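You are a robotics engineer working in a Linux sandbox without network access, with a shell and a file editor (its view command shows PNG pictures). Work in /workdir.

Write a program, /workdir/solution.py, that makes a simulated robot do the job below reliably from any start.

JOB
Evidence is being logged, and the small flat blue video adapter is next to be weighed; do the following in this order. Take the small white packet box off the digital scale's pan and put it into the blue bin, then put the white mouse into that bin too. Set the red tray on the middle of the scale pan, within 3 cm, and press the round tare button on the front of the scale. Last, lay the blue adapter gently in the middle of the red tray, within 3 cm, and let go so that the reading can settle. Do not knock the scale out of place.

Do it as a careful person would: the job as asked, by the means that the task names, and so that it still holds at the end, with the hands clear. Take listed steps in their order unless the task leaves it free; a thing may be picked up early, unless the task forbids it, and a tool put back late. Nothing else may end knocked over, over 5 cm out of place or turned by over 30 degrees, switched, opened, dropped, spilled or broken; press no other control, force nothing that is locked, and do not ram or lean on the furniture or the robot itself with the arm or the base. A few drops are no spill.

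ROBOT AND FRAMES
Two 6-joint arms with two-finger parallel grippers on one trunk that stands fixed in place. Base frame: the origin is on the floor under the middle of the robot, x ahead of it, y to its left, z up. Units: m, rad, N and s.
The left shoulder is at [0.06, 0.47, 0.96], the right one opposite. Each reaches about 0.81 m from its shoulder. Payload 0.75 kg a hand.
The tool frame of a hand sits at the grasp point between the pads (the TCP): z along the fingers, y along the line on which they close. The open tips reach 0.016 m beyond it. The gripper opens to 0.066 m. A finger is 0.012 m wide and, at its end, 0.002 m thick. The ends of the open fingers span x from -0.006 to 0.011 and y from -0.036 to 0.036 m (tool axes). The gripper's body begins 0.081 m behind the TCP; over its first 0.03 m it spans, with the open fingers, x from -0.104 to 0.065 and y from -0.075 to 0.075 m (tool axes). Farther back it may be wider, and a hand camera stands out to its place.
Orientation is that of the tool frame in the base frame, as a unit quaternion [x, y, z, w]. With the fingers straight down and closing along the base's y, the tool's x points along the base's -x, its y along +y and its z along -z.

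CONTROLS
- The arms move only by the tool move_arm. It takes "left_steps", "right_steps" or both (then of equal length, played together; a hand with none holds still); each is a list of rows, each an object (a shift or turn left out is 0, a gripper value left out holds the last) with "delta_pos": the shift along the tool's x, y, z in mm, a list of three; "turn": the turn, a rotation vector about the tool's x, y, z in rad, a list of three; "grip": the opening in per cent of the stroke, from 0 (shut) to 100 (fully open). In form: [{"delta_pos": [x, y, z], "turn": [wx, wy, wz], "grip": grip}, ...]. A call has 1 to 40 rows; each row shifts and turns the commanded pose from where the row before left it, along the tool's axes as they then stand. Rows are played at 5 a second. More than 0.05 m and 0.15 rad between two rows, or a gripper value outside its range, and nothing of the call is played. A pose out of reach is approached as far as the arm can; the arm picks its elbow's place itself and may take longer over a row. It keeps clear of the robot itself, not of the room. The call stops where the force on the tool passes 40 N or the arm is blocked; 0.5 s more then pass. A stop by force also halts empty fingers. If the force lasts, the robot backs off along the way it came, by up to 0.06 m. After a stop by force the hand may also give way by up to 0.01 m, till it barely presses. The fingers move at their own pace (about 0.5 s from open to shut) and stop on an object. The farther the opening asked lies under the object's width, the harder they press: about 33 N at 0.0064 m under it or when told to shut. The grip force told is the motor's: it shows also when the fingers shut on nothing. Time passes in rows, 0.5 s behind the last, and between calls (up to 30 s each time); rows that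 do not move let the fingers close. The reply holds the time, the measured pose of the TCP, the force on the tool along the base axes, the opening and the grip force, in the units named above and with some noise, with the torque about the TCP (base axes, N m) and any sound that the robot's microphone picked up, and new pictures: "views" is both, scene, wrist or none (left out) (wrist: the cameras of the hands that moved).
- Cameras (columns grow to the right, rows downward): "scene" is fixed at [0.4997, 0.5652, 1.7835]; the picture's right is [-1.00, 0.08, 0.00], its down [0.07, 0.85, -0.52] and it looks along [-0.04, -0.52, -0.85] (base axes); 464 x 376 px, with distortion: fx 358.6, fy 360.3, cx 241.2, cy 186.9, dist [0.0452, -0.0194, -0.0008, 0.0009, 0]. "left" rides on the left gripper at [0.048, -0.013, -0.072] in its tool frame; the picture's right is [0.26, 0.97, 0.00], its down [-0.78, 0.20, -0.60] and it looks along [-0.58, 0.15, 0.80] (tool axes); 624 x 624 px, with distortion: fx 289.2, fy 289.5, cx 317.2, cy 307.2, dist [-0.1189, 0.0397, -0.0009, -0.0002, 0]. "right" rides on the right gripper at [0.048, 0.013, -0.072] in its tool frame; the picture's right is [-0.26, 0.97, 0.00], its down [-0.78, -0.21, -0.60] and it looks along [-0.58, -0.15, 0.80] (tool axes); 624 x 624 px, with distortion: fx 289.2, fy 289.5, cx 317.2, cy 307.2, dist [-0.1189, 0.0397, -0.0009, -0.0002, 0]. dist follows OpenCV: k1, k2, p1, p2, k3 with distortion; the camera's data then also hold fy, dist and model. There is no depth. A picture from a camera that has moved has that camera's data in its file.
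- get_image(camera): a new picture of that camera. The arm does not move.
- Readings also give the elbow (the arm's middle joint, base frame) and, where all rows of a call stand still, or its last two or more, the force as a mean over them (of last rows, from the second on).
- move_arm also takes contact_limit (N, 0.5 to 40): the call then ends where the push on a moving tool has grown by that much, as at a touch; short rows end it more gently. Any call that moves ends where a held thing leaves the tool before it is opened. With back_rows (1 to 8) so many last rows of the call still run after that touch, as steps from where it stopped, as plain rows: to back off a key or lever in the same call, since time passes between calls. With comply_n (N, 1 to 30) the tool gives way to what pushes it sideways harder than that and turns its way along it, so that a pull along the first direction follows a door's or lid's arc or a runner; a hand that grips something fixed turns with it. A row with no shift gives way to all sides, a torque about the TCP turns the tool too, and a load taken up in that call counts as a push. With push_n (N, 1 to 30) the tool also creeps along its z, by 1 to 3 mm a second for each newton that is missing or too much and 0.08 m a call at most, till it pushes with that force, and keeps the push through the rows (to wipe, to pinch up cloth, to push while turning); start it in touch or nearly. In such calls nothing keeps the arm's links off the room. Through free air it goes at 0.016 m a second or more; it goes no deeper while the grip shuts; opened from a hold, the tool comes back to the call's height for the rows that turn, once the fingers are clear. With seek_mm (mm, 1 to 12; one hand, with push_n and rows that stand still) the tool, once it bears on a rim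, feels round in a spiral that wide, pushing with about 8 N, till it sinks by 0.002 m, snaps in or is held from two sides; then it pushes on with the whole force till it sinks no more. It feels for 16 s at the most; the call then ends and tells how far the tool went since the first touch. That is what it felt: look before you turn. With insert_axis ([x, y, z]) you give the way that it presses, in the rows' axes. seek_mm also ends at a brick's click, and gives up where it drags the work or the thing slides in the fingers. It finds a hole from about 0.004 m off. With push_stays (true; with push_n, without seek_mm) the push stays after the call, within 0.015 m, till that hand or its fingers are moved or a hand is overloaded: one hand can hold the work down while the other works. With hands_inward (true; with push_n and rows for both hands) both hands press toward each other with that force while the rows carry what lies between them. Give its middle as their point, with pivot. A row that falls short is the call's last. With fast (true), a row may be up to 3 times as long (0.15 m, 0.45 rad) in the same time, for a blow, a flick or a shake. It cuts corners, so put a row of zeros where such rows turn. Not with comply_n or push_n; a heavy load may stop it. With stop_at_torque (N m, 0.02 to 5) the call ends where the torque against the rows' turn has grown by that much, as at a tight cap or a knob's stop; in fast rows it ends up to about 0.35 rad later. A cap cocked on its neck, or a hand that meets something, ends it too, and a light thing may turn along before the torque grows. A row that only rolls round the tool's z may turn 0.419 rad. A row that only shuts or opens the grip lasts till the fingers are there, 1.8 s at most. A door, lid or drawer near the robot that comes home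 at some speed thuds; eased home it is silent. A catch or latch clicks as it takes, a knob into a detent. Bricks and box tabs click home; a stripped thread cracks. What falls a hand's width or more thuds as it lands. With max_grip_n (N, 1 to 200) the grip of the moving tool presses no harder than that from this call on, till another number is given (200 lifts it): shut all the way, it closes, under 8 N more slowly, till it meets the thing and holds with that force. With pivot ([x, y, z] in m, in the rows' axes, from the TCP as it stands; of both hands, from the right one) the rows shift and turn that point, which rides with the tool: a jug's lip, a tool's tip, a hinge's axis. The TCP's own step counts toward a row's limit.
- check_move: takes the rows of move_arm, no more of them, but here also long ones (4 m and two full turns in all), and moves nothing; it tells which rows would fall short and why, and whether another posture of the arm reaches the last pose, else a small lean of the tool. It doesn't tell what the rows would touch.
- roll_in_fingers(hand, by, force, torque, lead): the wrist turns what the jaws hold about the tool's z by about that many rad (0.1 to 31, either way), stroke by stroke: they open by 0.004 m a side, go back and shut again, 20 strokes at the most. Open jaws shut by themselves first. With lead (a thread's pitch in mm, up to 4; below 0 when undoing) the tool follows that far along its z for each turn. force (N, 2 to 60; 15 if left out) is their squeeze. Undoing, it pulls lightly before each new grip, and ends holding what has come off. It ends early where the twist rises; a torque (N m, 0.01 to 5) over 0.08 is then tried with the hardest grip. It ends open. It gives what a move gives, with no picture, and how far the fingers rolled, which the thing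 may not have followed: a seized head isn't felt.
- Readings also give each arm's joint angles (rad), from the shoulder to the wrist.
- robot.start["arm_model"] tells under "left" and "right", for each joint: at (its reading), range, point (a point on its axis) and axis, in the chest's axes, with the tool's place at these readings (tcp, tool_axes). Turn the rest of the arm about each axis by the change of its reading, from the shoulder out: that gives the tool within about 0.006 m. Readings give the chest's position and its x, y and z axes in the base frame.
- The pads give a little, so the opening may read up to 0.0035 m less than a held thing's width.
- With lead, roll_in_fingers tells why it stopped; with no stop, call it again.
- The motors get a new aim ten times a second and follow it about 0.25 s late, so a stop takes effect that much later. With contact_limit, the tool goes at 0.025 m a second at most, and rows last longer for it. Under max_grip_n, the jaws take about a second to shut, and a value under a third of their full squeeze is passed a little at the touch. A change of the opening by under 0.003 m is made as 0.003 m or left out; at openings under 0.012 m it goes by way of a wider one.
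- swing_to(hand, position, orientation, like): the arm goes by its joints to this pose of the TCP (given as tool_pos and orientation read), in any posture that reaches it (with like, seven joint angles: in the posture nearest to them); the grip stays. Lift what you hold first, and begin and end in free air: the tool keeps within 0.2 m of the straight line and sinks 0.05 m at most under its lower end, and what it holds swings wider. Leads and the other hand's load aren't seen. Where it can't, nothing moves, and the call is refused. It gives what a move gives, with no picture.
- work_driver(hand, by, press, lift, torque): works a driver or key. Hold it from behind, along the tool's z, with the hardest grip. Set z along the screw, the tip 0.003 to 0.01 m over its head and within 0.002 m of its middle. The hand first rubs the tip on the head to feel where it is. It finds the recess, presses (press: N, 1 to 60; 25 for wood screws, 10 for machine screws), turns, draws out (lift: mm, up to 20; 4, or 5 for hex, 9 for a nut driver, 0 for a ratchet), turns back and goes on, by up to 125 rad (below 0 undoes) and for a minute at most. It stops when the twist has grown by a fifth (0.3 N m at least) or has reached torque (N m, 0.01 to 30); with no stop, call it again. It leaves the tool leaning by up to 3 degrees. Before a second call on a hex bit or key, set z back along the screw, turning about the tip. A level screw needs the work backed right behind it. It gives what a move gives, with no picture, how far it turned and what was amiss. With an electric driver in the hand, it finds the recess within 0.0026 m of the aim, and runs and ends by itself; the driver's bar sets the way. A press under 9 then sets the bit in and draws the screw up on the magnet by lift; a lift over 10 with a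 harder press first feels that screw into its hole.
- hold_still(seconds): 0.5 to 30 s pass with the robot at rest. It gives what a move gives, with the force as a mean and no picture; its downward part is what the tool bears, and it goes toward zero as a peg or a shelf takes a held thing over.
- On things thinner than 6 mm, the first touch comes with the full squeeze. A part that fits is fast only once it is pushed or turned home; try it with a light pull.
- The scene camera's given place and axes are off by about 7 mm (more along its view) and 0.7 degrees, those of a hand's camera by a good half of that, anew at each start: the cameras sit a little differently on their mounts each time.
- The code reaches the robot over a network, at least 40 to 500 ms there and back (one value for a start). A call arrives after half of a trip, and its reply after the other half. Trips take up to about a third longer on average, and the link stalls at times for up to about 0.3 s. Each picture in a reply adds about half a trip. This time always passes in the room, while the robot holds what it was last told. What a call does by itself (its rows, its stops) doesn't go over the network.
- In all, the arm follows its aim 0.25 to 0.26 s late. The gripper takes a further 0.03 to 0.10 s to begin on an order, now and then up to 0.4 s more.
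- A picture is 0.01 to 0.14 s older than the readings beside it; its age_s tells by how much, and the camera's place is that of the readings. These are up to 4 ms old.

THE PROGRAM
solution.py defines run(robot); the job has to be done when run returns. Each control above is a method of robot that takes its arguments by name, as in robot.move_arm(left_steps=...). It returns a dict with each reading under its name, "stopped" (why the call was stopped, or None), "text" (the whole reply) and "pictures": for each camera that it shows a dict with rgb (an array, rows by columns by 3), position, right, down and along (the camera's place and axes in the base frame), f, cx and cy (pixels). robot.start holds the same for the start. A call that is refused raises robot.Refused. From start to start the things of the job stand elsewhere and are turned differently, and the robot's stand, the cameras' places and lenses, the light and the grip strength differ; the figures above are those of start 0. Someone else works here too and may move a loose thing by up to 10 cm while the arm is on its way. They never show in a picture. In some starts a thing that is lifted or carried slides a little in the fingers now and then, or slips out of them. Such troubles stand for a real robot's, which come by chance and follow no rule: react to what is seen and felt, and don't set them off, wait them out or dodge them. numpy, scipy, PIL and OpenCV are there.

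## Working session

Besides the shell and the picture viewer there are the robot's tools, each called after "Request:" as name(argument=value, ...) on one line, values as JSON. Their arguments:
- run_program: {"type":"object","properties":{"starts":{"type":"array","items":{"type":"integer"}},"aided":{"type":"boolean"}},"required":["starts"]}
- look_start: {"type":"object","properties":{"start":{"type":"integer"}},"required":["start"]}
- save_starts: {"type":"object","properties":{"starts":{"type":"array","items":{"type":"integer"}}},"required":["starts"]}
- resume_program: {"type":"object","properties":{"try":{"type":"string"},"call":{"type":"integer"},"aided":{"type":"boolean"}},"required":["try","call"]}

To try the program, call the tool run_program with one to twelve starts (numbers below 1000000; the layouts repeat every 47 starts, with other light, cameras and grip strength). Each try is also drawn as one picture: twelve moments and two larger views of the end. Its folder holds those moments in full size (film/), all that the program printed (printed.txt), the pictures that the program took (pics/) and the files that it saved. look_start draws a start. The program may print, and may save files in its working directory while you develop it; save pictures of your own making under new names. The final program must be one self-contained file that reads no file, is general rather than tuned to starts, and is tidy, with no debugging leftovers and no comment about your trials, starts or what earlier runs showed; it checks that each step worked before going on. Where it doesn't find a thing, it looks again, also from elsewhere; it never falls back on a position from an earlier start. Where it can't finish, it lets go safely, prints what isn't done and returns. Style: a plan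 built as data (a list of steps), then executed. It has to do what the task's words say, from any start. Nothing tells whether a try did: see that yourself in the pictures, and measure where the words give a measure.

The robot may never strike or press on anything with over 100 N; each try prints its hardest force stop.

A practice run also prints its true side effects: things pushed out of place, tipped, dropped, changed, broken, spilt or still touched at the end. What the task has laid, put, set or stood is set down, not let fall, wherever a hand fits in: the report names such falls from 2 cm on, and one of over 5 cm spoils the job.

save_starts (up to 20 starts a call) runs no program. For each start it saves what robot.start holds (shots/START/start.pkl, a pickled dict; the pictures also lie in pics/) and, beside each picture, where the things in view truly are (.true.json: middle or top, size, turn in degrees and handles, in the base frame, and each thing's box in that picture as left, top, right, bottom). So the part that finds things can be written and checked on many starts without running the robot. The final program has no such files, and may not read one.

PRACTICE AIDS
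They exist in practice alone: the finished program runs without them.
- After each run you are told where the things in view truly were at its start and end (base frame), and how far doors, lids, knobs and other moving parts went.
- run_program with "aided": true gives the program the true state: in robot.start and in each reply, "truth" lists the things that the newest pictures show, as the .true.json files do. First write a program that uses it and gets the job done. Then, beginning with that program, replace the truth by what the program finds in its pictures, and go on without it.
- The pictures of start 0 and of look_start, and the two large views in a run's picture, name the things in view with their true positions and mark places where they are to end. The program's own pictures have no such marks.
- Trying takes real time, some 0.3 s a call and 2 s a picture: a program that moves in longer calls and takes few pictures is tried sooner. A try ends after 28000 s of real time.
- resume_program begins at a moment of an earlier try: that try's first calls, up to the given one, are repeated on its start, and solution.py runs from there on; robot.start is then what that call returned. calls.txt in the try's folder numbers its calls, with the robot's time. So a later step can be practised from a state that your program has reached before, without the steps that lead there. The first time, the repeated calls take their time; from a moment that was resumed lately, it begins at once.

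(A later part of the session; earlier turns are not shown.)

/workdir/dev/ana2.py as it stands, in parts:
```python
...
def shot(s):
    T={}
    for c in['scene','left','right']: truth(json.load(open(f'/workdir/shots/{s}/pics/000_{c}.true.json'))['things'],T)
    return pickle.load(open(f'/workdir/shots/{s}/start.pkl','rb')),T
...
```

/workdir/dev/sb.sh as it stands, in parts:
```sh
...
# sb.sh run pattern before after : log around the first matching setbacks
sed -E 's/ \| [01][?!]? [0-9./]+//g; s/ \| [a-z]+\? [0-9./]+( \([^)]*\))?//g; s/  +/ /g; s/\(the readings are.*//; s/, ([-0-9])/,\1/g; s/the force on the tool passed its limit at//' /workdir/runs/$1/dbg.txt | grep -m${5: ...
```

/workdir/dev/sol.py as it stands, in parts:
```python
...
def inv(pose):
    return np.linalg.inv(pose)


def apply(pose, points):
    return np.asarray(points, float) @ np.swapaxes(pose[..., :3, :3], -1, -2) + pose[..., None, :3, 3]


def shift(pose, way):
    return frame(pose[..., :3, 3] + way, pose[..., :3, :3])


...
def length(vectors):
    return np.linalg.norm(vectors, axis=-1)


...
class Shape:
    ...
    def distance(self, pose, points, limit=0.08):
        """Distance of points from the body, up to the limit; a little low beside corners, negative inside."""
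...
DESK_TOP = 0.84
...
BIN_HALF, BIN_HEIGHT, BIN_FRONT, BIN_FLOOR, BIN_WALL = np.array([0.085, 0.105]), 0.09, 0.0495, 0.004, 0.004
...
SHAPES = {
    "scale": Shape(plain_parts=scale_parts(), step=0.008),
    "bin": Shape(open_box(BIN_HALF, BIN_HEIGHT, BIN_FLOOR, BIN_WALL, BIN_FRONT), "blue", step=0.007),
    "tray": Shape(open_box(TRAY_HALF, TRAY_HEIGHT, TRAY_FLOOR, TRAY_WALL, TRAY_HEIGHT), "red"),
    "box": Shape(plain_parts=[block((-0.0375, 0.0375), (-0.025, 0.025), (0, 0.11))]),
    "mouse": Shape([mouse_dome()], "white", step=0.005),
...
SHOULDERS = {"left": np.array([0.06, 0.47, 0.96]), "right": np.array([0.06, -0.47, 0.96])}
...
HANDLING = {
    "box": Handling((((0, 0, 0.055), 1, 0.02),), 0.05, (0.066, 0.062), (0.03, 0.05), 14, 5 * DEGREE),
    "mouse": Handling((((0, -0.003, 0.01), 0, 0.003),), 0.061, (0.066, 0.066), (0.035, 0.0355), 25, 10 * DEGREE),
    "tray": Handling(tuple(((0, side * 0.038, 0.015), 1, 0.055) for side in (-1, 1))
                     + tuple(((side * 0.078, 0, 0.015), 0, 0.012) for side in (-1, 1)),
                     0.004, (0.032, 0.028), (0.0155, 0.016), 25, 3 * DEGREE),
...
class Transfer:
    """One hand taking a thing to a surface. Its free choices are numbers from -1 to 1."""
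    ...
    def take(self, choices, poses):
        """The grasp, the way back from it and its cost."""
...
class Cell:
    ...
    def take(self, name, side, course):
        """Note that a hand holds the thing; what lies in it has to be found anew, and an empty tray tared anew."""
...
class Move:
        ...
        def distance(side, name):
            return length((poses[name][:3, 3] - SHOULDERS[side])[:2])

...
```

Request:
run_program(starts=[6,36,27,28,29,32,33,35,37,38,39,40], aided=true)

```text
start 6: the program ran to its end; ended at 544 s after 168 calls; force stops 0; side effects: none; picture: runs/015_start6/film.png
truly, at the start (base frame, m): screen wipes box middle [0.56, 0.09, 1.0], turned 180.0 degrees; parts bin middle [0.686, -0.144, 0.885], turned 3.0 degrees; mouse middle [0.38, -0.135, 0.857], turned -174.0 degrees; reject tray middle [0.488, -0.284, 0.852], turned 180.0 degrees; parcel scale pan top [0.56, 0.16, 0.945], turned -90.0 degrees; parcel scale tare button middle [0.396, 0.1, 0.904], slid to -0.0 (shut 0.0, open 0.002); video adapter middle [0.516, 0.427, 0.848], turned -80.0 degrees; parcel scale middle [0.54, 0.16, 1.05], turned -90.0 degrees
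truly, at the end (base frame, m): screen wipes box middle [0.676, -0.09, 0.899], turned 16.0 degrees; parts bin middle [0.686, -0.145, 0.885], turned 3.0 degrees; mouse middle [0.691, -0.191, 0.861], turned -78.0 degrees; reject tray middle [0.566, 0.162, 0.957], turned -70.0 degrees; parcel scale pan top [0.56, 0.16, 0.945], turned -90.0 degrees; parcel scale tare button middle [0.396, 0.1, 0.904], slid to -0.0 (shut 0.0, open 0.002); video adapter middle [0.567, 0.161, 0.956], turned -71.0 degrees; mouse middle [0.57, -0.55, 0.857], turned -95.0 degrees; note pad middle [0.5, 0.75, 0.87], turned -160.0 degrees
truly, parts that move: parcel scale tare button slides from 0 (shut) to 2 (open) mm: -0 at the start, -0 to 2 on the way, -0 at the end; second near repair desk laptop lid turns from 0 (shut) to 130 (open) degrees: -0 at the start, -0 to -0 on the way, -0 at the end

start 36: the program ran to its end; ended at 348 s after 119 calls; force stops 0; side effects: none; picture: runs/015_start36/film.png
truly, at the start (base frame, m): screen wipes box middle [0.51, 0.04, 1.0], turned 180.0 degrees; parts bin middle [0.625, -0.185, 0.885], turned 0.0 degrees; mouse middle [0.421, -0.119, 0.857], turned -107.0 degrees; reject tray middle [0.435, -0.372, 0.852], turned -180.0 degrees; parcel scale pan top [0.51, 0.11, 0.945], turned -90.0 degrees; parcel scale tare button middle [0.346, 0.05, 0.904], slid to -0.0 (shut 0.0, open 0.002); video adapter middle [0.502, 0.367, 0.848], turned -21.0 degrees; note pad middle [0.45, 0.7, 0.87], turned -160.0 degrees; parcel scale middle [0.49, 0.11, 1.05], turned -90.0 degrees; second near repair desk laptop lid middle [0.57, 0.67, 0.864], turned to -0.0 degrees (shut 0.0, open 130.0); laptop middle [0.57, 0.67, 0.849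], turned -176.0 degrees; laptop power adapter middle [0.63, 0.66, 0.887], turned -172.0 degrees
truly, at the end (base frame, m): screen wipes box middle [0.596, -0.136, 0.899], turned -88.0 degrees; parts bin middle [0.625, -0.185, 0.885], turned 0.0 degrees; mouse middle [0.629, -0.228, 0.861], turned 140.0 degrees; reject tray middle [0.509, 0.111, 0.957], turned 115.0 degrees; parcel scale pan top [0.51, 0.11, 0.945], turned -90.0 degrees; parcel scale tare button middle [0.346, 0.05, 0.904], slid to -0.0 (shut 0.0, open 0.002); video adapter middle [0.51, 0.111, 0.956], turned 115.0 degrees; mouse middle [0.52, -0.6, 0.857], turned -95.0 degrees
truly, parts that move: parcel scale tare button slides from 0 (shut) to 2 (open) mm: -0 at the start, -0 to 2 on the way, -0 at the end; second near repair desk laptop lid turns from 0 (shut) to 130 (open) degrees: -0 at the start, -0 to -0 on the way, -0 at the end

start 27: the program ran to its end; ended at 341 s after 123 calls; force stops 0; side effects: none; picture: runs/015_start27/film.png
truly, at the start (base frame, m): screen wipes box middle [0.51, 0.04, 1.0], turned 180.0 degrees; parts bin middle [0.612, -0.268, 0.885], turned -165.0 degrees; mouse middle [0.355, -0.124, 0.857], turned -41.0 degrees; reject tray middle [0.395, -0.282, 0.852], turned 180.0 degrees; parcel scale tare button middle [0.346, 0.05, 0.904], slid to -0.0 (shut 0.0, open 0.002); video adapter middle [0.455, 0.396, 0.848], turned -82.0 degrees; note pad middle [0.45, 0.7, 0.87], turned -160.0 degrees; parcel scale middle [0.49, 0.11, 1.05], turned -90.0 degrees; second near repair desk laptop lid middle [0.57, 0.67, 0.864], turned to -0.0 degrees (shut 0.0, open 130.0); laptop middle [0.57, 0.67, 0.849], turned -176.0 degrees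; laptop power adapter middle [0.63, 0.66, 0.887], turned -172.0 degrees
truly, at the end (base frame, m): screen wipes box middle [0.645, -0.306, 0.899], turned -97.0 degrees; parts bin middle [0.612, -0.268, 0.885], turned -165.0 degrees; mouse middle [0.62, -0.228, 0.861], turned -102.0 degrees; reject tray middle [0.508, 0.113, 0.957], turned -114.0 degrees; parcel scale pan top [0.51, 0.11, 0.945], turned -90.0 degrees; parcel scale tare button middle [0.346, 0.05, 0.904], slid to -0.0 (shut 0.0, open 0.002); video adapter middle [0.508, 0.111, 0.956], turned -115.0 degrees; note pad middle [0.45, 0.7, 0.87], turned -160.0 degrees; mouse middle [0.52, -0.6, 0.857], turned -95.0 degrees; second near repair desk laptop lid middle [0.57, 0.67, 0.864], turned to -0.0 degrees (shut 0.0, open 130.0); laptop middle [0.57, 0.67, 0.849], turned -176.0 degrees; laptop power adapter middle [0.63, 0.66, 0.887], turned -172.0 degrees
truly, parts that move: parcel scale tare button slides from 0 (shut) to 2 (open) mm: -0 at the start, -0 to 2 on the way, -0 at the end; second near repair desk laptop lid turns from 0 (shut) to 130 (open) degrees: -0 at the start, -0 to -0 on the way, -0 at the end
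put the tray on the scale: the tray is not where it was

start 28: the program ran to its end; ended at 323 s after 117 calls; force stops 0; side effects: none; picture: runs/015_start28/film.png
truly, at the start (base frame, m): screen wipes box middle [0.51, 0.04, 1.0], turned 180.0 degrees; parts bin middle [0.616, -0.235, 0.885], turned -80.0 degrees; mouse middle [0.353, -0.115, 0.857], turned -85.0 degrees; reject tray middle [0.402, -0.234, 0.852], turned 180.0 degrees; parcel scale pan top [0.51, 0.11, 0.945], turned -90.0 degrees; parcel scale tare button middle [0.346, 0.05, 0.904], slid to -0.0 (shut 0.0, open 0.002); video adapter middle [0.499, 0.388, 0.848], turned 163.0 degrees; parcel scale middle [0.49, 0.11, 1.05], turned -90.0 degrees
truly, at the end (base frame, m): screen wipes box middle [0.663, -0.241, 0.899], turned 166.0 degrees; parts bin middle [0.616, -0.235, 0.885], turned -80.0 degrees; mouse middle [0.575, -0.234, 0.861], turned -55.0 degrees; reject tray middle [0.508, 0.109, 0.957], turned -114.0 degrees; parcel scale pan top [0.51, 0.11, 0.945], turned -90.0 degrees; parcel scale tare button middle [0.346, 0.05, 0.904], slid to -0.0 (shut 0.0, open 0.002); video adapter middle [0.508, 0.109, 0.956], turned -114.0 degrees; mouse middle [0.52, -0.6, 0.857], turned -95.0 degrees
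truly, parts that move: parcel scale tare button slides from 0 (shut) to 2 (open) mm: -0 at the start, -0 to 2 on the way, -0 at the end; second near repair desk laptop lid turns from 0 (shut) to 130 (open) degrees: -0 at the start, -0 to -0 on the way, -0 at the end

start 29: the program ran to its end; ended at 361 s after 134 calls; force stops 2, the hardest at 40 N; side effects: none; picture: runs/015_start29/film.png
truly, at the start (base frame, m): screen wipes box middle [0.51, 0.04, 1.0], turned 180.0 degrees; parts bin middle [0.602, -0.177, 0.885], turned 107.0 degrees; mouse middle [0.399, -0.233, 0.857], turned -82.0 degrees; reject tray middle [0.436, -0.353, 0.852], turned -180.0 degrees; parcel scale pan top [0.51, 0.11, 0.945], turned -90.0 degrees; parcel scale tare button middle [0.346, 0.05, 0.904], slid to -0.0 (shut 0.0, open 0.002); video adapter middle [0.435, 0.442, 0.848], turned 23.0 degrees; parcel scale middle [0.49, 0.11, 1.05], turned -90.0 degrees
truly, at the end (base frame, m): screen wipes box middle [0.638, -0.138, 0.899], turned -128.0 degrees; parts bin middle [0.602, -0.177, 0.885], turned 107.0 degrees; mouse middle [0.567, -0.2, 0.861], turned -84.0 degrees; reject tray middle [0.507, 0.111, 0.957], turned 114.0 degrees; parcel scale pan top [0.51, 0.11, 0.945], turned -90.0 degrees; parcel scale tare button middle [0.346, 0.05, 0.904], slid to -0.0 (shut 0.0, open 0.002); video adapter middle [0.507, 0.109, 0.956], turned 113.0 degrees; note pad middle [0.45, 0.7, 0.87], turned -160.0 degrees; mouse middle [0.52, -0.6, 0.857], turned -95.0 degrees; second near repair desk laptop lid middle [0.57, 0.67, 0.864], turned to -0.0 degrees (shut 0.0, open 130.0); laptop middle [0.57, 0.67, 0.849], turned -176.0 degrees; laptop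 power adapter middle [0.63, 0.66, 0.887], turned -172.0 degrees
truly, parts that move: parcel scale tare button slides from 0 (shut) to 2 (open) mm: -0 at the start, -0 to 2 on the way, -0 at the end; second near repair desk laptop lid turns from 0 (shut) to 130 (open) degrees: -0 at the start, -0 to -0 on the way, -0 at the end
put the box into the bin: the box is not where it was
put the tray on the scale: the tray is not where it was

start 32: the program ran to its end; ended at 349 s after 124 calls; force stops 0; side effects: none; picture: runs/015_start32/film.png
truly, at the start (base frame, m): screen wipes box middle [0.51, 0.04, 1.0], turned 180.0 degrees; parts bin middle [0.633, -0.229, 0.885], turned -96.0 degrees; mouse middle [0.336, -0.158, 0.857], turned -161.0 degrees; reject tray middle [0.404, -0.328, 0.852], turned 180.0 degrees; parcel scale pan top [0.51, 0.11, 0.945], turned -90.0 degrees; parcel scale tare button middle [0.346, 0.05, 0.904], slid to -0.0 (shut 0.0, open 0.002); video adapter middle [0.444, 0.399, 0.848], turned 64.0 degrees; note pad middle [0.45, 0.7, 0.87], turned -160.0 degrees; parcel scale middle [0.49, 0.11, 1.05], turned -90.0 degrees; second near repair desk laptop lid middle [0.57, 0.67, 0.864], turned to -0.0 degrees (shut 0.0, open 130.0); laptop middle [0.57, 0.67, 0.849], turned -176.0 degrees; laptop power adapter middle [0.63, 0.66, 0.887], turned -172.0 degrees
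truly, at the end (base frame, m): screen wipes box middle [0.682, -0.221, 0.899], turned 175.0 degrees; parts bin middle [0.633, -0.229, 0.885], turned -96.0 degrees; mouse middle [0.588, -0.225, 0.861], turned 125.0 degrees; reject tray middle [0.51, 0.111, 0.957], turned -114.0 degrees; parcel scale pan top [0.51, 0.11, 0.945], turned -90.0 degrees; parcel scale tare button middle [0.346, 0.05, 0.904], slid to -0.0 (shut 0.0, open 0.002); video adapter middle [0.51, 0.111, 0.956], turned 66.0 degrees; mouse middle [0.52, -0.6, 0.857], turned -95.0 degrees; second near repair desk laptop lid middle [0.57, 0.67, 0.864], turned to -0.0 degrees (shut 0.0, open 130.0)
truly, parts that move: parcel scale tare button slides from 0 (shut) to 2 (open) mm: -0 at the start, -0 to 2 on the way, -0 at the end; second near repair desk laptop lid turns from 0 (shut) to 130 (open) degrees: -0 at the start, -0 to -0 on the way, -0 at the end
put the mouse into the bin: the mouse is not where it was
put the adapter into the tray: the adapter is not where it was

start 33: the program ran to its end; ended at 472 s after 157 calls; force stops 0; side effects: none; picture: runs/015_start33/film.png
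truly, at the start (base frame, m): screen wipes box middle [0.51, 0.09, 1.0], turned 180.0 degrees; parts bin middle [0.645, -0.222, 0.885], turned 4.0 degrees; mouse middle [0.356, -0.146, 0.857], turned -59.0 degrees; reject tray middle [0.423, -0.332, 0.852], turned 180.0 degrees; parcel scale pan top [0.51, 0.16, 0.945], turned -90.0 degrees; parcel scale tare button middle [0.346, 0.1, 0.904], slid to -0.0 (shut 0.0, open 0.002); video adapter middle [0.476, 0.461, 0.848], turned 61.0 degrees; note pad middle [0.45, 0.75, 0.87], turned -160.0 degrees; parcel scale middle [0.49, 0.16, 1.05], turned -90.0 degrees; second near repair desk laptop lid middle [0.57, 0.72, 0.864], turned to -0.0 degrees (shut 0.0, open 130.0); laptop middle [0.57, 0.72, 0.849], turned -176.0 degrees
truly, at the end (base frame, m): screen wipes box middle [0.624, -0.181, 0.899], turned 15.0 degrees; parts bin middle [0.645, -0.222, 0.885], turned 4.0 degrees; mouse middle [0.655, -0.255, 0.861], turned -37.0 degrees; reject tray middle [0.506, 0.155, 0.957], turned -114.0 degrees; parcel scale pan top [0.51, 0.16, 0.945], turned -90.0 degrees; parcel scale tare button middle [0.346, 0.1, 0.904], slid to -0.0 (shut 0.0, open 0.002); video adapter middle [0.506, 0.154, 0.956], turned 66.0 degrees; mouse middle [0.52, -0.55, 0.857], turned -95.0 degrees; parcel scale middle [0.49, 0.16, 1.05], turned -90.0 degrees; second near repair desk laptop lid middle [0.57, 0.72, 0.864], turned to -0.0 degrees (shut 0.0, open 130.0)
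truly, parts that move: parcel scale tare button slides from 0 (shut) to 2 (open) mm: -0 at the start, -0 to 2 on the way, -0 at the end; second near repair desk laptop lid turns from 0 (shut) to 130 (open) degrees: -0 at the start, -0 to -0 on the way, -0 at the end
put the mouse into the bin: the mouse is not where it was
put the adapter into the tray: the adapter slipped out of the fingers

start 35: the program ran to its end; ended at 331 s after 130 calls; force stops 0; side effects: none; picture: runs/015_start35/film.png
truly, at the start (base frame, m): screen wipes box middle [0.51, 0.04, 1.0], turned 180.0 degrees; parts bin middle [0.58, -0.17, 0.885], turned 180.0 degrees; mouse middle [0.404, -0.21, 0.857], turned -128.0 degrees; reject tray middle [0.402, -0.336, 0.852], turned 180.0 degrees; parcel scale pan top [0.51, 0.11, 0.945], turned -90.0 degrees; parcel scale tare button middle [0.346, 0.05, 0.904], slid to -0.0 (shut 0.0, open 0.002); video adapter middle [0.417, 0.389, 0.848], turned -39.0 degrees; note pad middle [0.45, 0.7, 0.87], turned -160.0 degrees; second near repair desk laptop lid middle [0.57, 0.67, 0.864], turned to -0.0 degrees (shut 0.0, open 130.0); parcel scale middle [0.49, 0.11, 1.05], turned -90.0 degrees; laptop middle [0.57, 0.67, 0.849], turned -176.0 degrees; laptop power adapter middle [0.63, 0.66, 0.887], turned -172.0 degrees
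truly, at the end (base frame, m): screen wipes box middle [0.56, -0.117, 0.899], turned -170.0 degrees; parts bin middle [0.58, -0.17, 0.885], turned 180.0 degrees; mouse middle [0.572, -0.207, 0.861], turned 8.0 degrees; reject tray middle [0.507, 0.108, 0.957], turned -115.0 degrees; parcel scale pan top [0.51, 0.11, 0.945], turned -90.0 degrees; parcel scale tare button middle [0.346, 0.05, 0.904], slid to -0.0 (shut 0.0, open 0.002); video adapter middle [0.507, 0.108, 0.956], turned -115.0 degrees; mouse middle [0.52, -0.6, 0.857], turned -95.0 degrees
truly, parts that move: parcel scale tare button slides from 0 (shut) to 2 (open) mm: -0 at the start, -0 to 2 on the way, -0 at the end; second near repair desk laptop lid turns from 0 (shut) to 130 (open) degrees: -0 at the start, -0 to -0 on the way, -0 at the end

start 37: the program ran to its end; ended at 345 s after 120 calls; force stops 0; side effects: none; picture: runs/015_start37/film.png
truly, at the start (base frame, m): screen wipes box middle [0.51, 0.04, 1.0], turned 180.0 degrees; parts bin middle [0.589, -0.192, 0.885], turned 166.0 degrees; mouse middle [0.365, -0.216, 0.857], turned -94.0 degrees; reject tray middle [0.431, -0.375, 0.852], turned 180.0 degrees; parcel scale pan top [0.51, 0.11, 0.945], turned -90.0 degrees; parcel scale tare button middle [0.346, 0.05, 0.904], slid to -0.0 (shut 0.0, open 0.002); video adapter middle [0.548, 0.385, 0.848], turned -74.0 degrees; parcel scale middle [0.49, 0.11, 1.05], turned -90.0 degrees
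truly, at the end (base frame, m): screen wipes box middle [0.594, -0.139, 0.899], turned 179.0 degrees; parts bin middle [0.589, -0.192, 0.885], turned 166.0 degrees; mouse middle [0.592, -0.232, 0.861], turned -13.0 degrees; reject tray middle [0.513, 0.109, 0.957], turned 71.0 degrees; parcel scale pan top [0.51, 0.11, 0.945], turned -90.0 degrees; video adapter middle [0.513, 0.109, 0.956], turned -109.0 degrees; note pad middle [0.45, 0.7, 0.87], turned -160.0 degrees; mouse middle [0.52, -0.6, 0.857], turned -95.0 degrees; second near repair desk laptop lid middle [0.57, 0.67, 0.864], turned to -0.0 degrees (shut 0.0, open 130.0); laptop middle [0.57, 0.67, 0.849], turned -176.0 degrees; laptop power adapter middle [0.63, 0.66, 0.887], turned -172.0 degrees
truly, parts that move: parcel scale tare button slides from 0 (shut) to 2 (open) mm: -0 at the start, -0 to 2 on the way, -0 at the end; second near repair desk laptop lid turns from 0 (shut) to 130 (open) degrees: -0 at the start, -0 to -0 on the way, -0 at the end

start 38: the program ran to its end; ended at 387 s after 124 calls; force stops 0; side effects: none; picture: runs/015_start38/film.png
truly, at the start (base frame, m): screen wipes box middle [0.51, 0.04, 1.0], turned 180.0 degrees; parts bin middle [0.647, -0.198, 0.885], turned 7.0 degrees; mouse middle [0.402, -0.181, 0.857], turned 90.0 degrees; reject tray middle [0.435, -0.358, 0.852], turned -180.0 degrees; parcel scale pan top [0.51, 0.11, 0.945], turned -90.0 degrees; parcel scale tare button middle [0.346, 0.05, 0.904], slid to -0.0 (shut 0.0, open 0.002); video adapter middle [0.396, 0.363, 0.848], turned -5.0 degrees; note pad middle [0.45, 0.7, 0.87], turned -160.0 degrees; parcel scale middle [0.49, 0.11, 1.05], turned -90.0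 degrees; second near repair desk laptop lid middle [0.57, 0.67, 0.864], turned to -0.0 degrees (shut 0.0, open 130.0); laptop middle [0.57, 0.67, 0.849], turned -176.0 degrees; laptop power adapter middle [0.63, 0.66, 0.887], turned -172.0 degrees
truly, at the end (base frame, m): screen wipes box middle [0.652, -0.156, 0.899], turned -110.0 degrees; parts bin middle [0.647, -0.198, 0.885], turned 7.0 degrees; mouse middle [0.663, -0.243, 0.861], turned 148.0 degrees; reject tray middle [0.511, 0.112, 0.957], turned -114.0 degrees; parcel scale pan top [0.51, 0.11, 0.945], turned -90.0 degrees; parcel scale tare button middle [0.346, 0.05, 0.904], slid to -0.0 (shut 0.0, open 0.002); video adapter middle [0.511, 0.111, 0.956], turned 67.0 degrees; mouse middle [0.52, -0.6, 0.857], turned -95.0 degrees; second near repair desk laptop lid middle [0.57, 0.67, 0.864], turned to -0.0 degrees (shut 0.0, open 130.0); laptop middle [0.57, 0.67, 0.849], turned -176.0 degrees
truly, parts that move: parcel scale tare button slides from 0 (shut) to 2 (open) mm: -0 at the start, -0 to 2 on the way, -0 at the end; second near repair desk laptop lid turns from 0 (shut) to 130 (open) degrees: -0 at the start, -0 to -0 on the way, -0 at the end
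put the box into the bin: the box is not where it was

start 39: the program ran to its end; ended at 318 s after 122 calls; force stops 0; side effects: none; picture: runs/015_start39/film.png
truly, at the start (base frame, m): screen wipes box middle [0.51, 0.04, 1.0], turned 180.0 degrees; parts bin middle [0.64, -0.28, 0.885], turned 169.0 degrees; mouse middle [0.488, -0.198, 0.857], turned 2.0 degrees; reject tray middle [0.425, -0.356, 0.852], turned 180.0 degrees; parcel scale pan top [0.51, 0.11, 0.945], turned -90.0 degrees; parcel scale tare button middle [0.346, 0.05, 0.904], slid to -0.0 (shut 0.0, open 0.002); video adapter middle [0.505, 0.42, 0.848], turned 126.0 degrees; parcel scale middle [0.49, 0.11, 1.05], turned -90.0 degrees
truly, at the end (base frame, m): screen wipes box middle [0.681, -0.237, 0.899], turned -120.0 degrees; parts bin middle [0.64, -0.28, 0.885], turned 169.0 degrees; mouse middle [0.63, -0.317, 0.861], turned 3.0 degrees; reject tray middle [0.51, 0.112, 0.957], turned -113.0 degrees; parcel scale pan top [0.51, 0.11, 0.945], turned -90.0 degrees; parcel scale tare button middle [0.346, 0.05, 0.904], slid to -0.0 (shut 0.0, open 0.002); video adapter middle [0.51, 0.112, 0.956], turned 68.0 degrees; note pad middle [0.45, 0.7, 0.87], turned -160.0 degrees; mouse middle [0.52, -0.6, 0.857], turned -95.0 degrees; second near repair desk laptop lid middle [0.57, 0.67, 0.864], turned to -0.0 degrees (shut 0.0, open 130.0); laptop middle [0.57, 0.67, 0.849], turned -176.0 degrees; laptop power adapter middle [0.63, 0.66, 0.887], turned -172.0 degrees
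truly, parts that move: parcel scale tare button slides from 0 (shut) to 2 (open) mm: -0 at the start, -0 to 2 on the way, -0 at the end; second near repair desk laptop lid turns from 0 (shut) to 130 (open) degrees: -0 at the start, -0 to -0 on the way, -0 at the end

start 40: the program ran to its end; ended at 699 s after 179 calls; force stops 0; side effects: none; picture: runs/015_start40/film.png
truly, at the start (base frame, m): screen wipes box middle [0.51, 0.14, 1.0], turned 180.0 degrees; parts bin middle [0.611, -0.089, 0.885], turned -93.0 degrees; mouse middle [0.433, -0.045, 0.857], turned 10.0 degrees; reject tray middle [0.41, -0.241, 0.852], turned 180.0 degrees; parcel scale pan top [0.51, 0.21, 0.945], turned -90.0 degrees; parcel scale tare button middle [0.346, 0.15, 0.904], slid to -0.0 (shut 0.0, open 0.002); video adapter middle [0.538, 0.443, 0.848], turned -78.0 degrees; parcel scale middle [0.49, 0.21, 1.05], turned -90.0 degrees; mouse middle [0.52, -0.5, 0.857], turned -95.0 degrees; tied power cable middle [0.64, -0.7, 1.199], turned -175.0 degrees
truly, at the end (base frame, m): screen wipes box middle [0.66, -0.058, 0.899], turned 16.0 degrees; parts bin middle [0.611, -0.089, 0.885], turned -93.0 degrees; mouse middle [0.586, -0.104, 0.861], turned -108.0 degrees; reject tray middle [0.51, 0.208, 0.957], turned 146.0 degrees; parcel scale pan top [0.51, 0.21, 0.945], turned -90.0 degrees; parcel scale tare button middle [0.346, 0.15, 0.904], slid to -0.0 (shut 0.0, open 0.002); video adapter middle [0.603, 0.409, 0.848], turned -77.0 degrees; mouse middle [0.52, -0.5, 0.857], turned -95.0 degrees; parcel scale middle [0.49, 0.21, 1.05], turned -90.0 degrees; note pad middle [0.45, 0.8, 0.87], turned -160.0 degrees
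truly, parts that move: parcel scale tare button slides from 0 (shut) to 2 (open) mm: -0 at the start, -0 to 2 on the way, -0 at the end; second near repair desk laptop lid turns from 0 (shut) to 130 (open) degrees: -0 at the start, -0 to -0 on the way, -0 at the end
put the adapter into the tray: the adapter is not where it was
put the adapter into the tray: no hand gets the adapter there
put the adapter into the tray: no hand gets the adapter there
put the adapter into the tray: no hand gets the adapter there
put the adapter into the tray: no hand gets the adapter there
put the adapter into the tray: no hand gets the adapter there
put the adapter into the tray: no hand gets the adapter there
not done: put the adapter into the tray
```

```bash
cd /workdir; grep -n "SETBACK\|^plan" runs/015_start40/dbg.txt | cut -c1-200; grep "look" runs/015_start40/dbg.txt | tail -22 | sed -E 's/ \| [01][?!]? [0-9./]+//g' | cut -c1-220
```

```text
13:plan r:box>bin r:mouse>bin cost 4602.2 tilt 70 target [ 0.656 -0.071  0.848] lean 6 8.8s
14:plan l:box>bin r:mouse>bin cost 29.4 tilt 67 target [ 0.574 -0.044  0.857] lean 6 24.7s
15:plan r:box>scale l:box>bin r:mouse>bin cost 4628.6 tilt 70 target [0.462 0.194 0.951] lean 6 17.3s
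16:plan l:box>scale r:box>bin r:mouse>bin cost 15.2 tilt 24 target [0.457 0.101 0.945] lean 1 14.5s
28:plan l:box>scale r:box>bin r:mouse>bin cost 12.2 tilt 90 target [0.454 0.104 0.945] lean 1 14.7s
41:plan r:box>bin r:mouse>bin cost 7.1 tilt 54 target [ 0.663 -0.061  0.845] lean 1 7.2s
53:plan r:box>bin r:mouse>bin cost 3.3 tilt 90 target [ 0.663 -0.062  0.845] lean 0 5.7s
66:plan r:mouse>bin cost 4.5 tilt 20 target [ 0.591 -0.108  0.854] lean 8 2.6s
77:plan r:mouse>bin cost 2.6 tilt 90 target [ 0.582 -0.106  0.85 ] lean 7 2.0s
90:plan r:tray>scale cost 28.7 tilt 51 target [0.507 0.199 0.961] lean 8 6.7s
91:plan r:tray>scale l:tray>scale cost 3.2 tilt 47 target [0.461 0.145 0.947] lean 1 7.0s
104:plan r:tray>scale l:tray>scale cost 0.5 tilt 90 target [0.458 0.144 0.946] lean 1 8.2s
119:plan l:tray>scale cost 0.1 tilt 2 target [0.512 0.208 0.945] lean 0 2.9s
132:plan l:tray>scale cost 0.0 tilt 90 target [0.512 0.208 0.945] lean 0 2.5s
157:plan l:adapter>tray cost 3.5 tilt 23 target [0.509 0.201 0.951] lean 0 3.5s
164:SETBACK the adapter is not where it was
165:plan l:adapter>tray cost 584.2 tilt 3 target [0.516 0.211 0.953] lean 1 2.4s
166:plan l:adapter>scale r:adapter>tray cost 770.8 tilt 3 target [0.433 0.133 0.946] lean 3 7.8s
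167:SETBACK no hand gets the adapter there
172:plan l:adapter>tray cost 575.0 tilt 12 target [0.516 0.213 0.951] lean 0 3.4s
173:plan l:adapter>scale r:adapter>tray cost 846.1 tilt 2 target [0.448 0.104 0.946] lean 2 9.6s
174:SETBACK no hand gets the adapter there
179:plan l:adapter>tray cost 601.4 tilt 3 target [0.512 0.203 0.952] lean 2 4.2s
180:plan l:adapter>scale r:adapter>tray cost 846.7 tilt 5 target [0.439 0.149 0.946] lean 1 8.5s
181:SETBACK no hand gets the adapter there
186:plan l:adapter>tray cost 592.8 tilt 4 target [0.516 0.216 0.951] lean 0 3.0s
187:plan l:adapter>scale r:adapter>tray cost 875.8 tilt 8 target [0.449 0.107 0.946] lean 3 9.3s
188:SETBACK no hand gets the adapter there
193:plan l:adapter>tray cost 610.3 tilt 3 target [0.507 0.204 0.951] lean 1 3.9s
194:plan l:adapter>scale r:adapter>tray cost 848.8 tilt 5 target [0.453 0.11  0.946] lean 4 11.9s
195:SETBACK no hand gets the adapter there
200:plan l:adapter>tray cost 606.7 tilt 3 target [0.509 0.203 0.951] lean 0 4.0s
201:plan l:adapter>scale r:adapter>tray cost 866.1 tilt 3 target [0.431 0.126 0.947] lean 3 10.8s
202:SETBACK no hand gets the adapter there
#118 look left ['tray'] 0.9s | sca? 0.98/0.1 (2 -2 -0 y-0) | bin? 0.93/0.2 (4 -5 0 y-1) | tra 1.00/0.7 (2 -0 0 y0)
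#124 look left [] 0.6s | sca? 1.00/0.1 (2 -2 -0 y-0) | tra 1.00/0.2 (3 0 -1 y1 t1/0)
#126 look left ['scale'] 1.0s | sca? 1.00/0.1 (2 -2 -0 y-0) | bin? 0.85/0.1 (4 -5 -0 y-1) | tra 1.00/0.2 (3 0 -1 y0 t1/1)
#127 look scene ['scale'] 1.0s | sca 0.97/0.8 (2 -2 0 y-0) | box 1.00/0.6 (3 -2 0 y-1) | bin 0.78/0.7 (4 -3 -0 y-0) | tra 1.00/0.3 (3 -0 -0 y0 t1/1) | mou 1.00/0.9 (5 -5 1 y-2) | ada 0.99/1.0 (1 -0 -0 y-4)
#131 look left ['scale'] 0.9s | sca? 1.00/0.0 (2 -2 -0 y-0) | bin? 0.98/0.1 (4 -3 0 y-0) | tra 1.00/0.2 (2 0 -0 y0 t0/2)
#136 look left ['tray'] 1.1s | sca 0.99/0.2 (2 -1 -0 y0) | bin? 0.93/0.1 (4 -4 -0 y-1) | tra 0.96/0.8 (2 -0 1 y1) | ada 0.89/0.3 (1 -1 -0 y-3)
#138 look left ['scale'] 0.9s | sca 0.98/0.5 (3 -1 0 y-0) | bin? 1.00/0.1 (4 -4 0 y-1) | tra 0.86/0.8 (3 -1 0 y0)
#140 look left [] 0.9s | sca 0.96/0.4 (3 -1 0 y0) | bin? 1.00/0.1 (3 -4 -0 y-1) | tra 1.00/0.8 (2 -2 0 y-0)
#149 look left ['adapter'] 0.7s | sca? 1.00/0.0 (2 -1 -0 y0) | ada 0.98/1.0 (1 0 -0 y-1)
#153 look left ['adapter'] 1.1s | sca? 1.00/0.0 (2 -1 -0 y0) | ada 0.99/0.5 (2 1 -0 y-1)
#156 look left ['tray'] 1.2s | sca 0.99/0.5 (2 -1 -0 y0) | box 1.00/0.5 (3 -2 0 y-2) | bin 0.79/0.7 (3 -1 -0 y1) | tra 0.88/1.0 (3 0 1 y1) | mou 1.00/0.5 (2 -7 1 y-1) | ada 1.00/0.5 (2 1 -0 y0)
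#158 look left ['adapter'] 2.0s | sca 0.91/0.2 (2 -0 0 y0) | ada 0.94/1.0 (4 1 -0 y1)
#160 look left ['tray'] 1.4s | sca 0.98/0.6 (2 -1 0 y0) | box 1.00/0.6 (3 -2 0 y-2) | bin 0.93/0.4 (2 -1 -0 y0) | tra 0.99/1.0 (2 1 0 y0) | mou 1.00/0.4 (3 -6 1 y0) | ada 0.89/0.8 (2 0 -0 y0)
#162 look left ['adapter'] 2.5s | sca? 0.94/0.2 (2 -1 -0 y0) | tra 0.95/0.5 (2 1 1 y0) | ada 0.97/1.0 (2 0 -0 y0)
#164 look left ['tray'] 2.0s | sca 0.99/0.6 (2 -1 0 y0) | box 1.00/0.6 (3 -2 0 y-2) | bin 0.90/0.5 (2 -1 -0 y0) | tra 0.98/1.0 (2 1 0 y0) | mou 1.00/0.7 (3 -6 1 y2) | ada 0.97/1.0 (2 1 -0 y1)
#166 look left ['adapter'] 0.9s | sca? 0.92/0.2 (2 -1 -0 y0) | bin? 1.00/0.1 (2 -1 0 y-0) | tra 0.81/0.4 (3 2 0 y0) | ada 0.97/1.0 (2 0 -0 y0)
#168 look left ['tray'] 1.2s | sca 0.97/0.7 (1 -1 -0 y0) | box? 1.00/0.1 (4 -1 0 y-2) | bin 0.98/0.4 (3 -2 0 y-0) | tra 0.99/1.0 (2 1 1 y1) | mou 1.00/0.5 (2 -5 1 y1) | ada 0.93/0.4 (2 -0 -0 y-0)
#170 look left ['adapter'] 2.1s | sca 0.87/0.3 (1 -0 -0 y0) | tra? 1.00/0.1 (2 1 0 y1) | ada 0.92/0.6 (3 1 -0 y-0)
#172 look left ['tray'] 1.7s | sca 0.95/0.7 (1 -0 -0 y0) | bin? 1.00/0.2 (3 -2 -0 y-0) | tra 0.99/1.0 (2 -0 1 y1) | mou 0.95/0.8 (3 -5 1 y2) | ada 0.81/0.3 (3 -1 -0 y-0)
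#174 look left ['adapter'] 2.2s | sca? 1.00/0.1 (1 -0 -0 y0) | tra! 0.29/0.3 (2 -0 0 y1) | ada 0.96/1.0 (2 0 -0 y-0)
#176 look left ['tray'] 1.3s | sca 0.99/0.5 (1 -0 0 y0) | box 1.00/0.6 (3 -1 0 y-2) | bin 0.79/0.7 (3 -1 -0 y0) | tra 0.98/1.0 (1 1 1 y1) | mou 1.00/0.7 (2 -5 1 y2) | ada 0.97/1.0 (1 1 -0 y0)
#178 look left ['adapter'] 2.6s | sca 0.85/0.3 (1 -0 -0 y0) | tra? 0.76/0.2 (2 1 1 y0) | ada 0.97/0.6 (3 1 -0 y-3)
```

```bash
cd /workdir/dev; cat moved.py; OMP_NUM_THREADS=1 python3 moved.py ../runs/01[2345]* 2>&1 | cut -c1-200 | head -60
```

```text
import pickle,sys,numpy as np,glob
for r in sys.argv[1:]:
    try: C=pickle.load(open(r+'/calls.pkl','rb'))
    except Exception as e: continue
    last={}
    for i,(k,kw,rep) in enumerate(C):
        for t in rep.get('truth') or []:
            if 'centre' not in t or 'yaw' not in t: continue
            key=t['name']+('G' if t['name']=='mouse' and t['yaw']==-95 and t['centre'][1]<-0.35 else '')
            c=np.array(t['centre'])
            if key in last:
                j,c0,y0=last[key]
                d=np.linalg.norm(c-c0)
                if d>0.012 and abs(c[2]-c0[2])<0.002:
                    dist=min(np.linalg.norm(np.array(rep.get(s+'_tool_pos',[9,9,9]))-c0) for s in('left','right'))
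                    print(r,'#%d->#%d'%(j,i),key,c0,c,'d=%.3f'%d,'yaw',y0,t['yaw'],'hand %.2f'%dist)
            last[key]=(i,c,t['yaw'])
../runs/012_start0 #61->#62 mouse [ 0.414 -0.161  0.857] [ 0.449 -0.079  0.857] d=0.089 yaw -63.0 -64.0 hand 0.04
../runs/012_start31 #23->#24 screen wipes box [0.59  0.003 1.01 ] [ 0.576 -0.004  1.01 ] d=0.016 yaw 112.0 111.0 hand 0.04
../runs/012_start45 #69->#70 reject tray [ 0.484 -0.255  0.852] [ 0.498 -0.253  0.852] d=0.014 yaw 180.0 -180.0 hand 0.08
../runs/012_start45 #246->#247 tied power cable [ 0.696 -0.634  1.199] [ 0.704 -0.616  1.2  ] d=0.020 yaw -179.0 176.0 hand 0.27
../runs/012_start45 #246->#247 desktop computer [ 0.731 -0.636  1.015] [ 0.739 -0.622  1.015] d=0.016 yaw -94.0 -99.0 hand 0.31
../runs/012_start7 #20->#21 screen wipes box [0.477 0.002 1.114] [ 0.574 -0.178  1.113] d=0.204 yaw -178.0 -98.0 hand 0.22
../runs/013_start10 #147->#148 reject tray [ 0.405 -0.335  0.852] [ 0.465 -0.385  0.852] d=0.078 yaw 180.0 180.0 hand 0.09
../runs/013_start45 #45->#46 screen wipes box [0.507 0.17  1.05 ] [0.582 0.065 1.05 ] d=0.129 yaw 67.0 126.0 hand 0.12
../runs/013_start45 #70->#71 mouse [0.389 0.013 0.857] [ 0.401 -0.055  0.857] d=0.069 yaw -10.0 -11.0 hand 0.08
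../runs/013_start45 #119->#120 reject tray [0.487 0.151 1.058] [0.495 0.161 1.058] d=0.013 yaw -93.0 -93.0 hand 0.05
../runs/013_start6 #53->#54 mouse [ 0.38  -0.135  0.857] [ 0.434 -0.163  0.858] d=0.061 yaw -174.0 -174.0 hand 0.07
../runs/013_start6 #54->#55 mouse [ 0.434 -0.163  0.858] [ 0.455 -0.174  0.857] d=0.024 yaw -174.0 -174.0 hand 0.07
../runs/013_start6 #124->#125 reject tray [0.23  0.008 0.977] [0.233 0.022 0.976] d=0.014 yaw -1.0 -3.0 hand 0.06
../runs/014_start21 #110->#111 video adapter [0.532 0.371 0.848] [0.587 0.366 0.848] d=0.055 yaw -86.0 -83.0 hand 0.05
../runs/014_start22 #57->#58 reject tray [ 0.426 -0.42   0.852] [ 0.482 -0.442  0.852] d=0.060 yaw 180.0 179.0 hand 0.11
../runs/014_start22 #70->#71 reject tray [0.493 0.054 1.053] [0.489 0.08  1.052] d=0.026 yaw 172.0 172.0 hand 0.09
../runs/014_start36 #25->#26 screen wipes box [0.521 0.045 1.   ] [0.545 0.041 1.   ] d=0.024 yaw 169.0 167.0 hand 0.04
../runs/014_start6 #26->#27 screen wipes box [0.459 0.085 1.084] [0.478 0.068 1.085] d=0.026 yaw 78.0 77.0 hand 0.05
../runs/014_start6 #82->#83 parts bin [ 0.686 -0.144  0.885] [ 0.727 -0.143  0.885] d=0.041 yaw 3.0 -1.0 hand 0.14
../runs/015_start27 #60->#61 reject tray [ 0.395 -0.282  0.852] [ 0.431 -0.324  0.852] d=0.055 yaw 180.0 -179.0 hand 0.10
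../runs/015_start29 #62->#63 reject tray [ 0.44  -0.36   0.853] [ 0.486 -0.435  0.852] d=0.088 yaw -180.0 -180.0 hand 0.12
../runs/015_start32 #98->#99 video adapter [0.444 0.399 0.848] [0.469 0.416 0.848] d=0.030 yaw 64.0 66.0 hand 0.08
../runs/015_start32 #99->#100 video adapter [0.469 0.416 0.848] [0.491 0.431 0.848] d=0.027 yaw 66.0 68.0 hand 14.59
../runs/015_start35 #22->#23 screen wipes box [0.484 0.04  1.018] [ 0.565 -0.12   1.019] d=0.179 yaw -180.0 -171.0 hand 0.18
../runs/015_start35 #48->#49 mouse [ 0.487 -0.218  1.006] [ 0.533 -0.221  1.007] d=0.046 yaw 73.0 11.0 hand 0.05
../runs/015_start37 #22->#23 screen wipes box [0.478 0.039 1.013] [ 0.593 -0.144  1.013] d=0.216 yaw 179.0 179.0 hand 0.22
../runs/015_start40 #151->#152 video adapter [0.538 0.443 0.848] [0.591 0.415 0.848] d=0.060 yaw -78.0 -77.0 hand 0.05
../runs/015_start40 #152->#153 video adapter [0.591 0.415 0.848] [0.603 0.409 0.848] d=0.013 yaw -77.0 -77.0 hand 14.52
```

```bash
cd /workdir/dev; cat > z6.py <<'EOF'
from ana2 import *
import sys
from multiprocessing import Pool
def best_take(tr,poses):
    R=np.random.default_rng(0);c=R.uniform(-1,1,(2500,14));k=tr.take(c,poses)[2]
    for step in np.geomspace(0.4,0.03,10):
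        o=np.argsort(k)[:20];c,k=c[o],k[o]
        t=np.clip(np.repeat(c,15,0)+R.normal(size=(300,14))*step*(R.random((300,14))<0.5),-1,1)
        c,k=np.vstack([c,t]),np.r_[k,tr.take(t,poses)[2]]
    return k.min()
def gapto(name,pose,T):
    P=apply(pose,SHAPES[name].points);P[:,2]=DESK_TOP+0.02
    return min(SHAPES[n].distance(T[n],P).min() for n in T if n!=name and n!='box')
def one(s):
    st,T=shot(s);R=np.random.default_rng(s);out=[]
    if len(T)<6: return out
    for name in sys.argv[1:]:
        P=dict(T)
        if name!='box': del P['box']
        if name in('tray','adapter'): del P['mouse']
        if name=='adapter': del P['tray']
        n=0
        for _ in range(200):
            a=R.uniform(-np.pi,np.pi);d=R.uniform(0.055,0.095)
            pose=shift(T[name],np.array([np.cos(a),np.sin(a),0])*d)
            if np.cos(a)<-0.2 or gapto(name,pose,P)<0.012: continue
            if (np.abs(apply(inv(T['bin']),pose[None,:3,3])[0,:2])<BIN_HALF).all(): continue
            Q={**P,name:pose}
            sides=[h for h in SHOULDERS if length((pose[:3,3]-SHOULDERS[h])[:2])<0.76]
            ks=[min(best_take(Transfer(h,name,'bin',False,**kw),Q) for h in sides) for kw in KW(name)]
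            out.append((name,s,pose[:2,3].round(3),round(gapto(name,pose,P),3),np.round(ks,1)));n+=1
            if n==3: break
    return out
KW=lambda name:[{}] if isinstance(HANDLING[name],Handling) else [dict(handling=h) for h in HANDLING[name]]
with Pool(2) as p: res=sum(p.map(one,range(47)),[])
for name in sys.argv[1:]:
    r=[x for x in res if x[0]==name];k=np.array([x[4].min() for x in r])
    print(name,len(r),'>30: %.2f >100: %.2f >300: %.2f'%tuple((k>t).mean() for t in(30,100,300)))
    for x in r:
        if x[4].min()>100: print('   ',*x)
EOF
export OMP_NUM_THREADS=1; time python3 z6.py mouse adapter tray
```

```text
mouse 141 >30: 0.01 >100: 0.01 >300: 0.00
    mouse 21 [ 0.417 -0.165] 0.014 [112.9]
adapter 141 >30: 0.03 >100: 0.03 >300: 0.03
    adapter 4 [0.522 0.3  ] 0.018 [333.5]
    adapter 21 [0.543 0.298] 0.019 [1201.5]
    adapter 27 [0.494 0.316] 0.037 [332.2]
    adapter 37 [0.571 0.305] 0.024 [711.2]
tray 141 >30: 0.00 >100: 0.00 >300: 0.00
real	1m7.357s
user	2m4.419s
sys	0m1.512s
```

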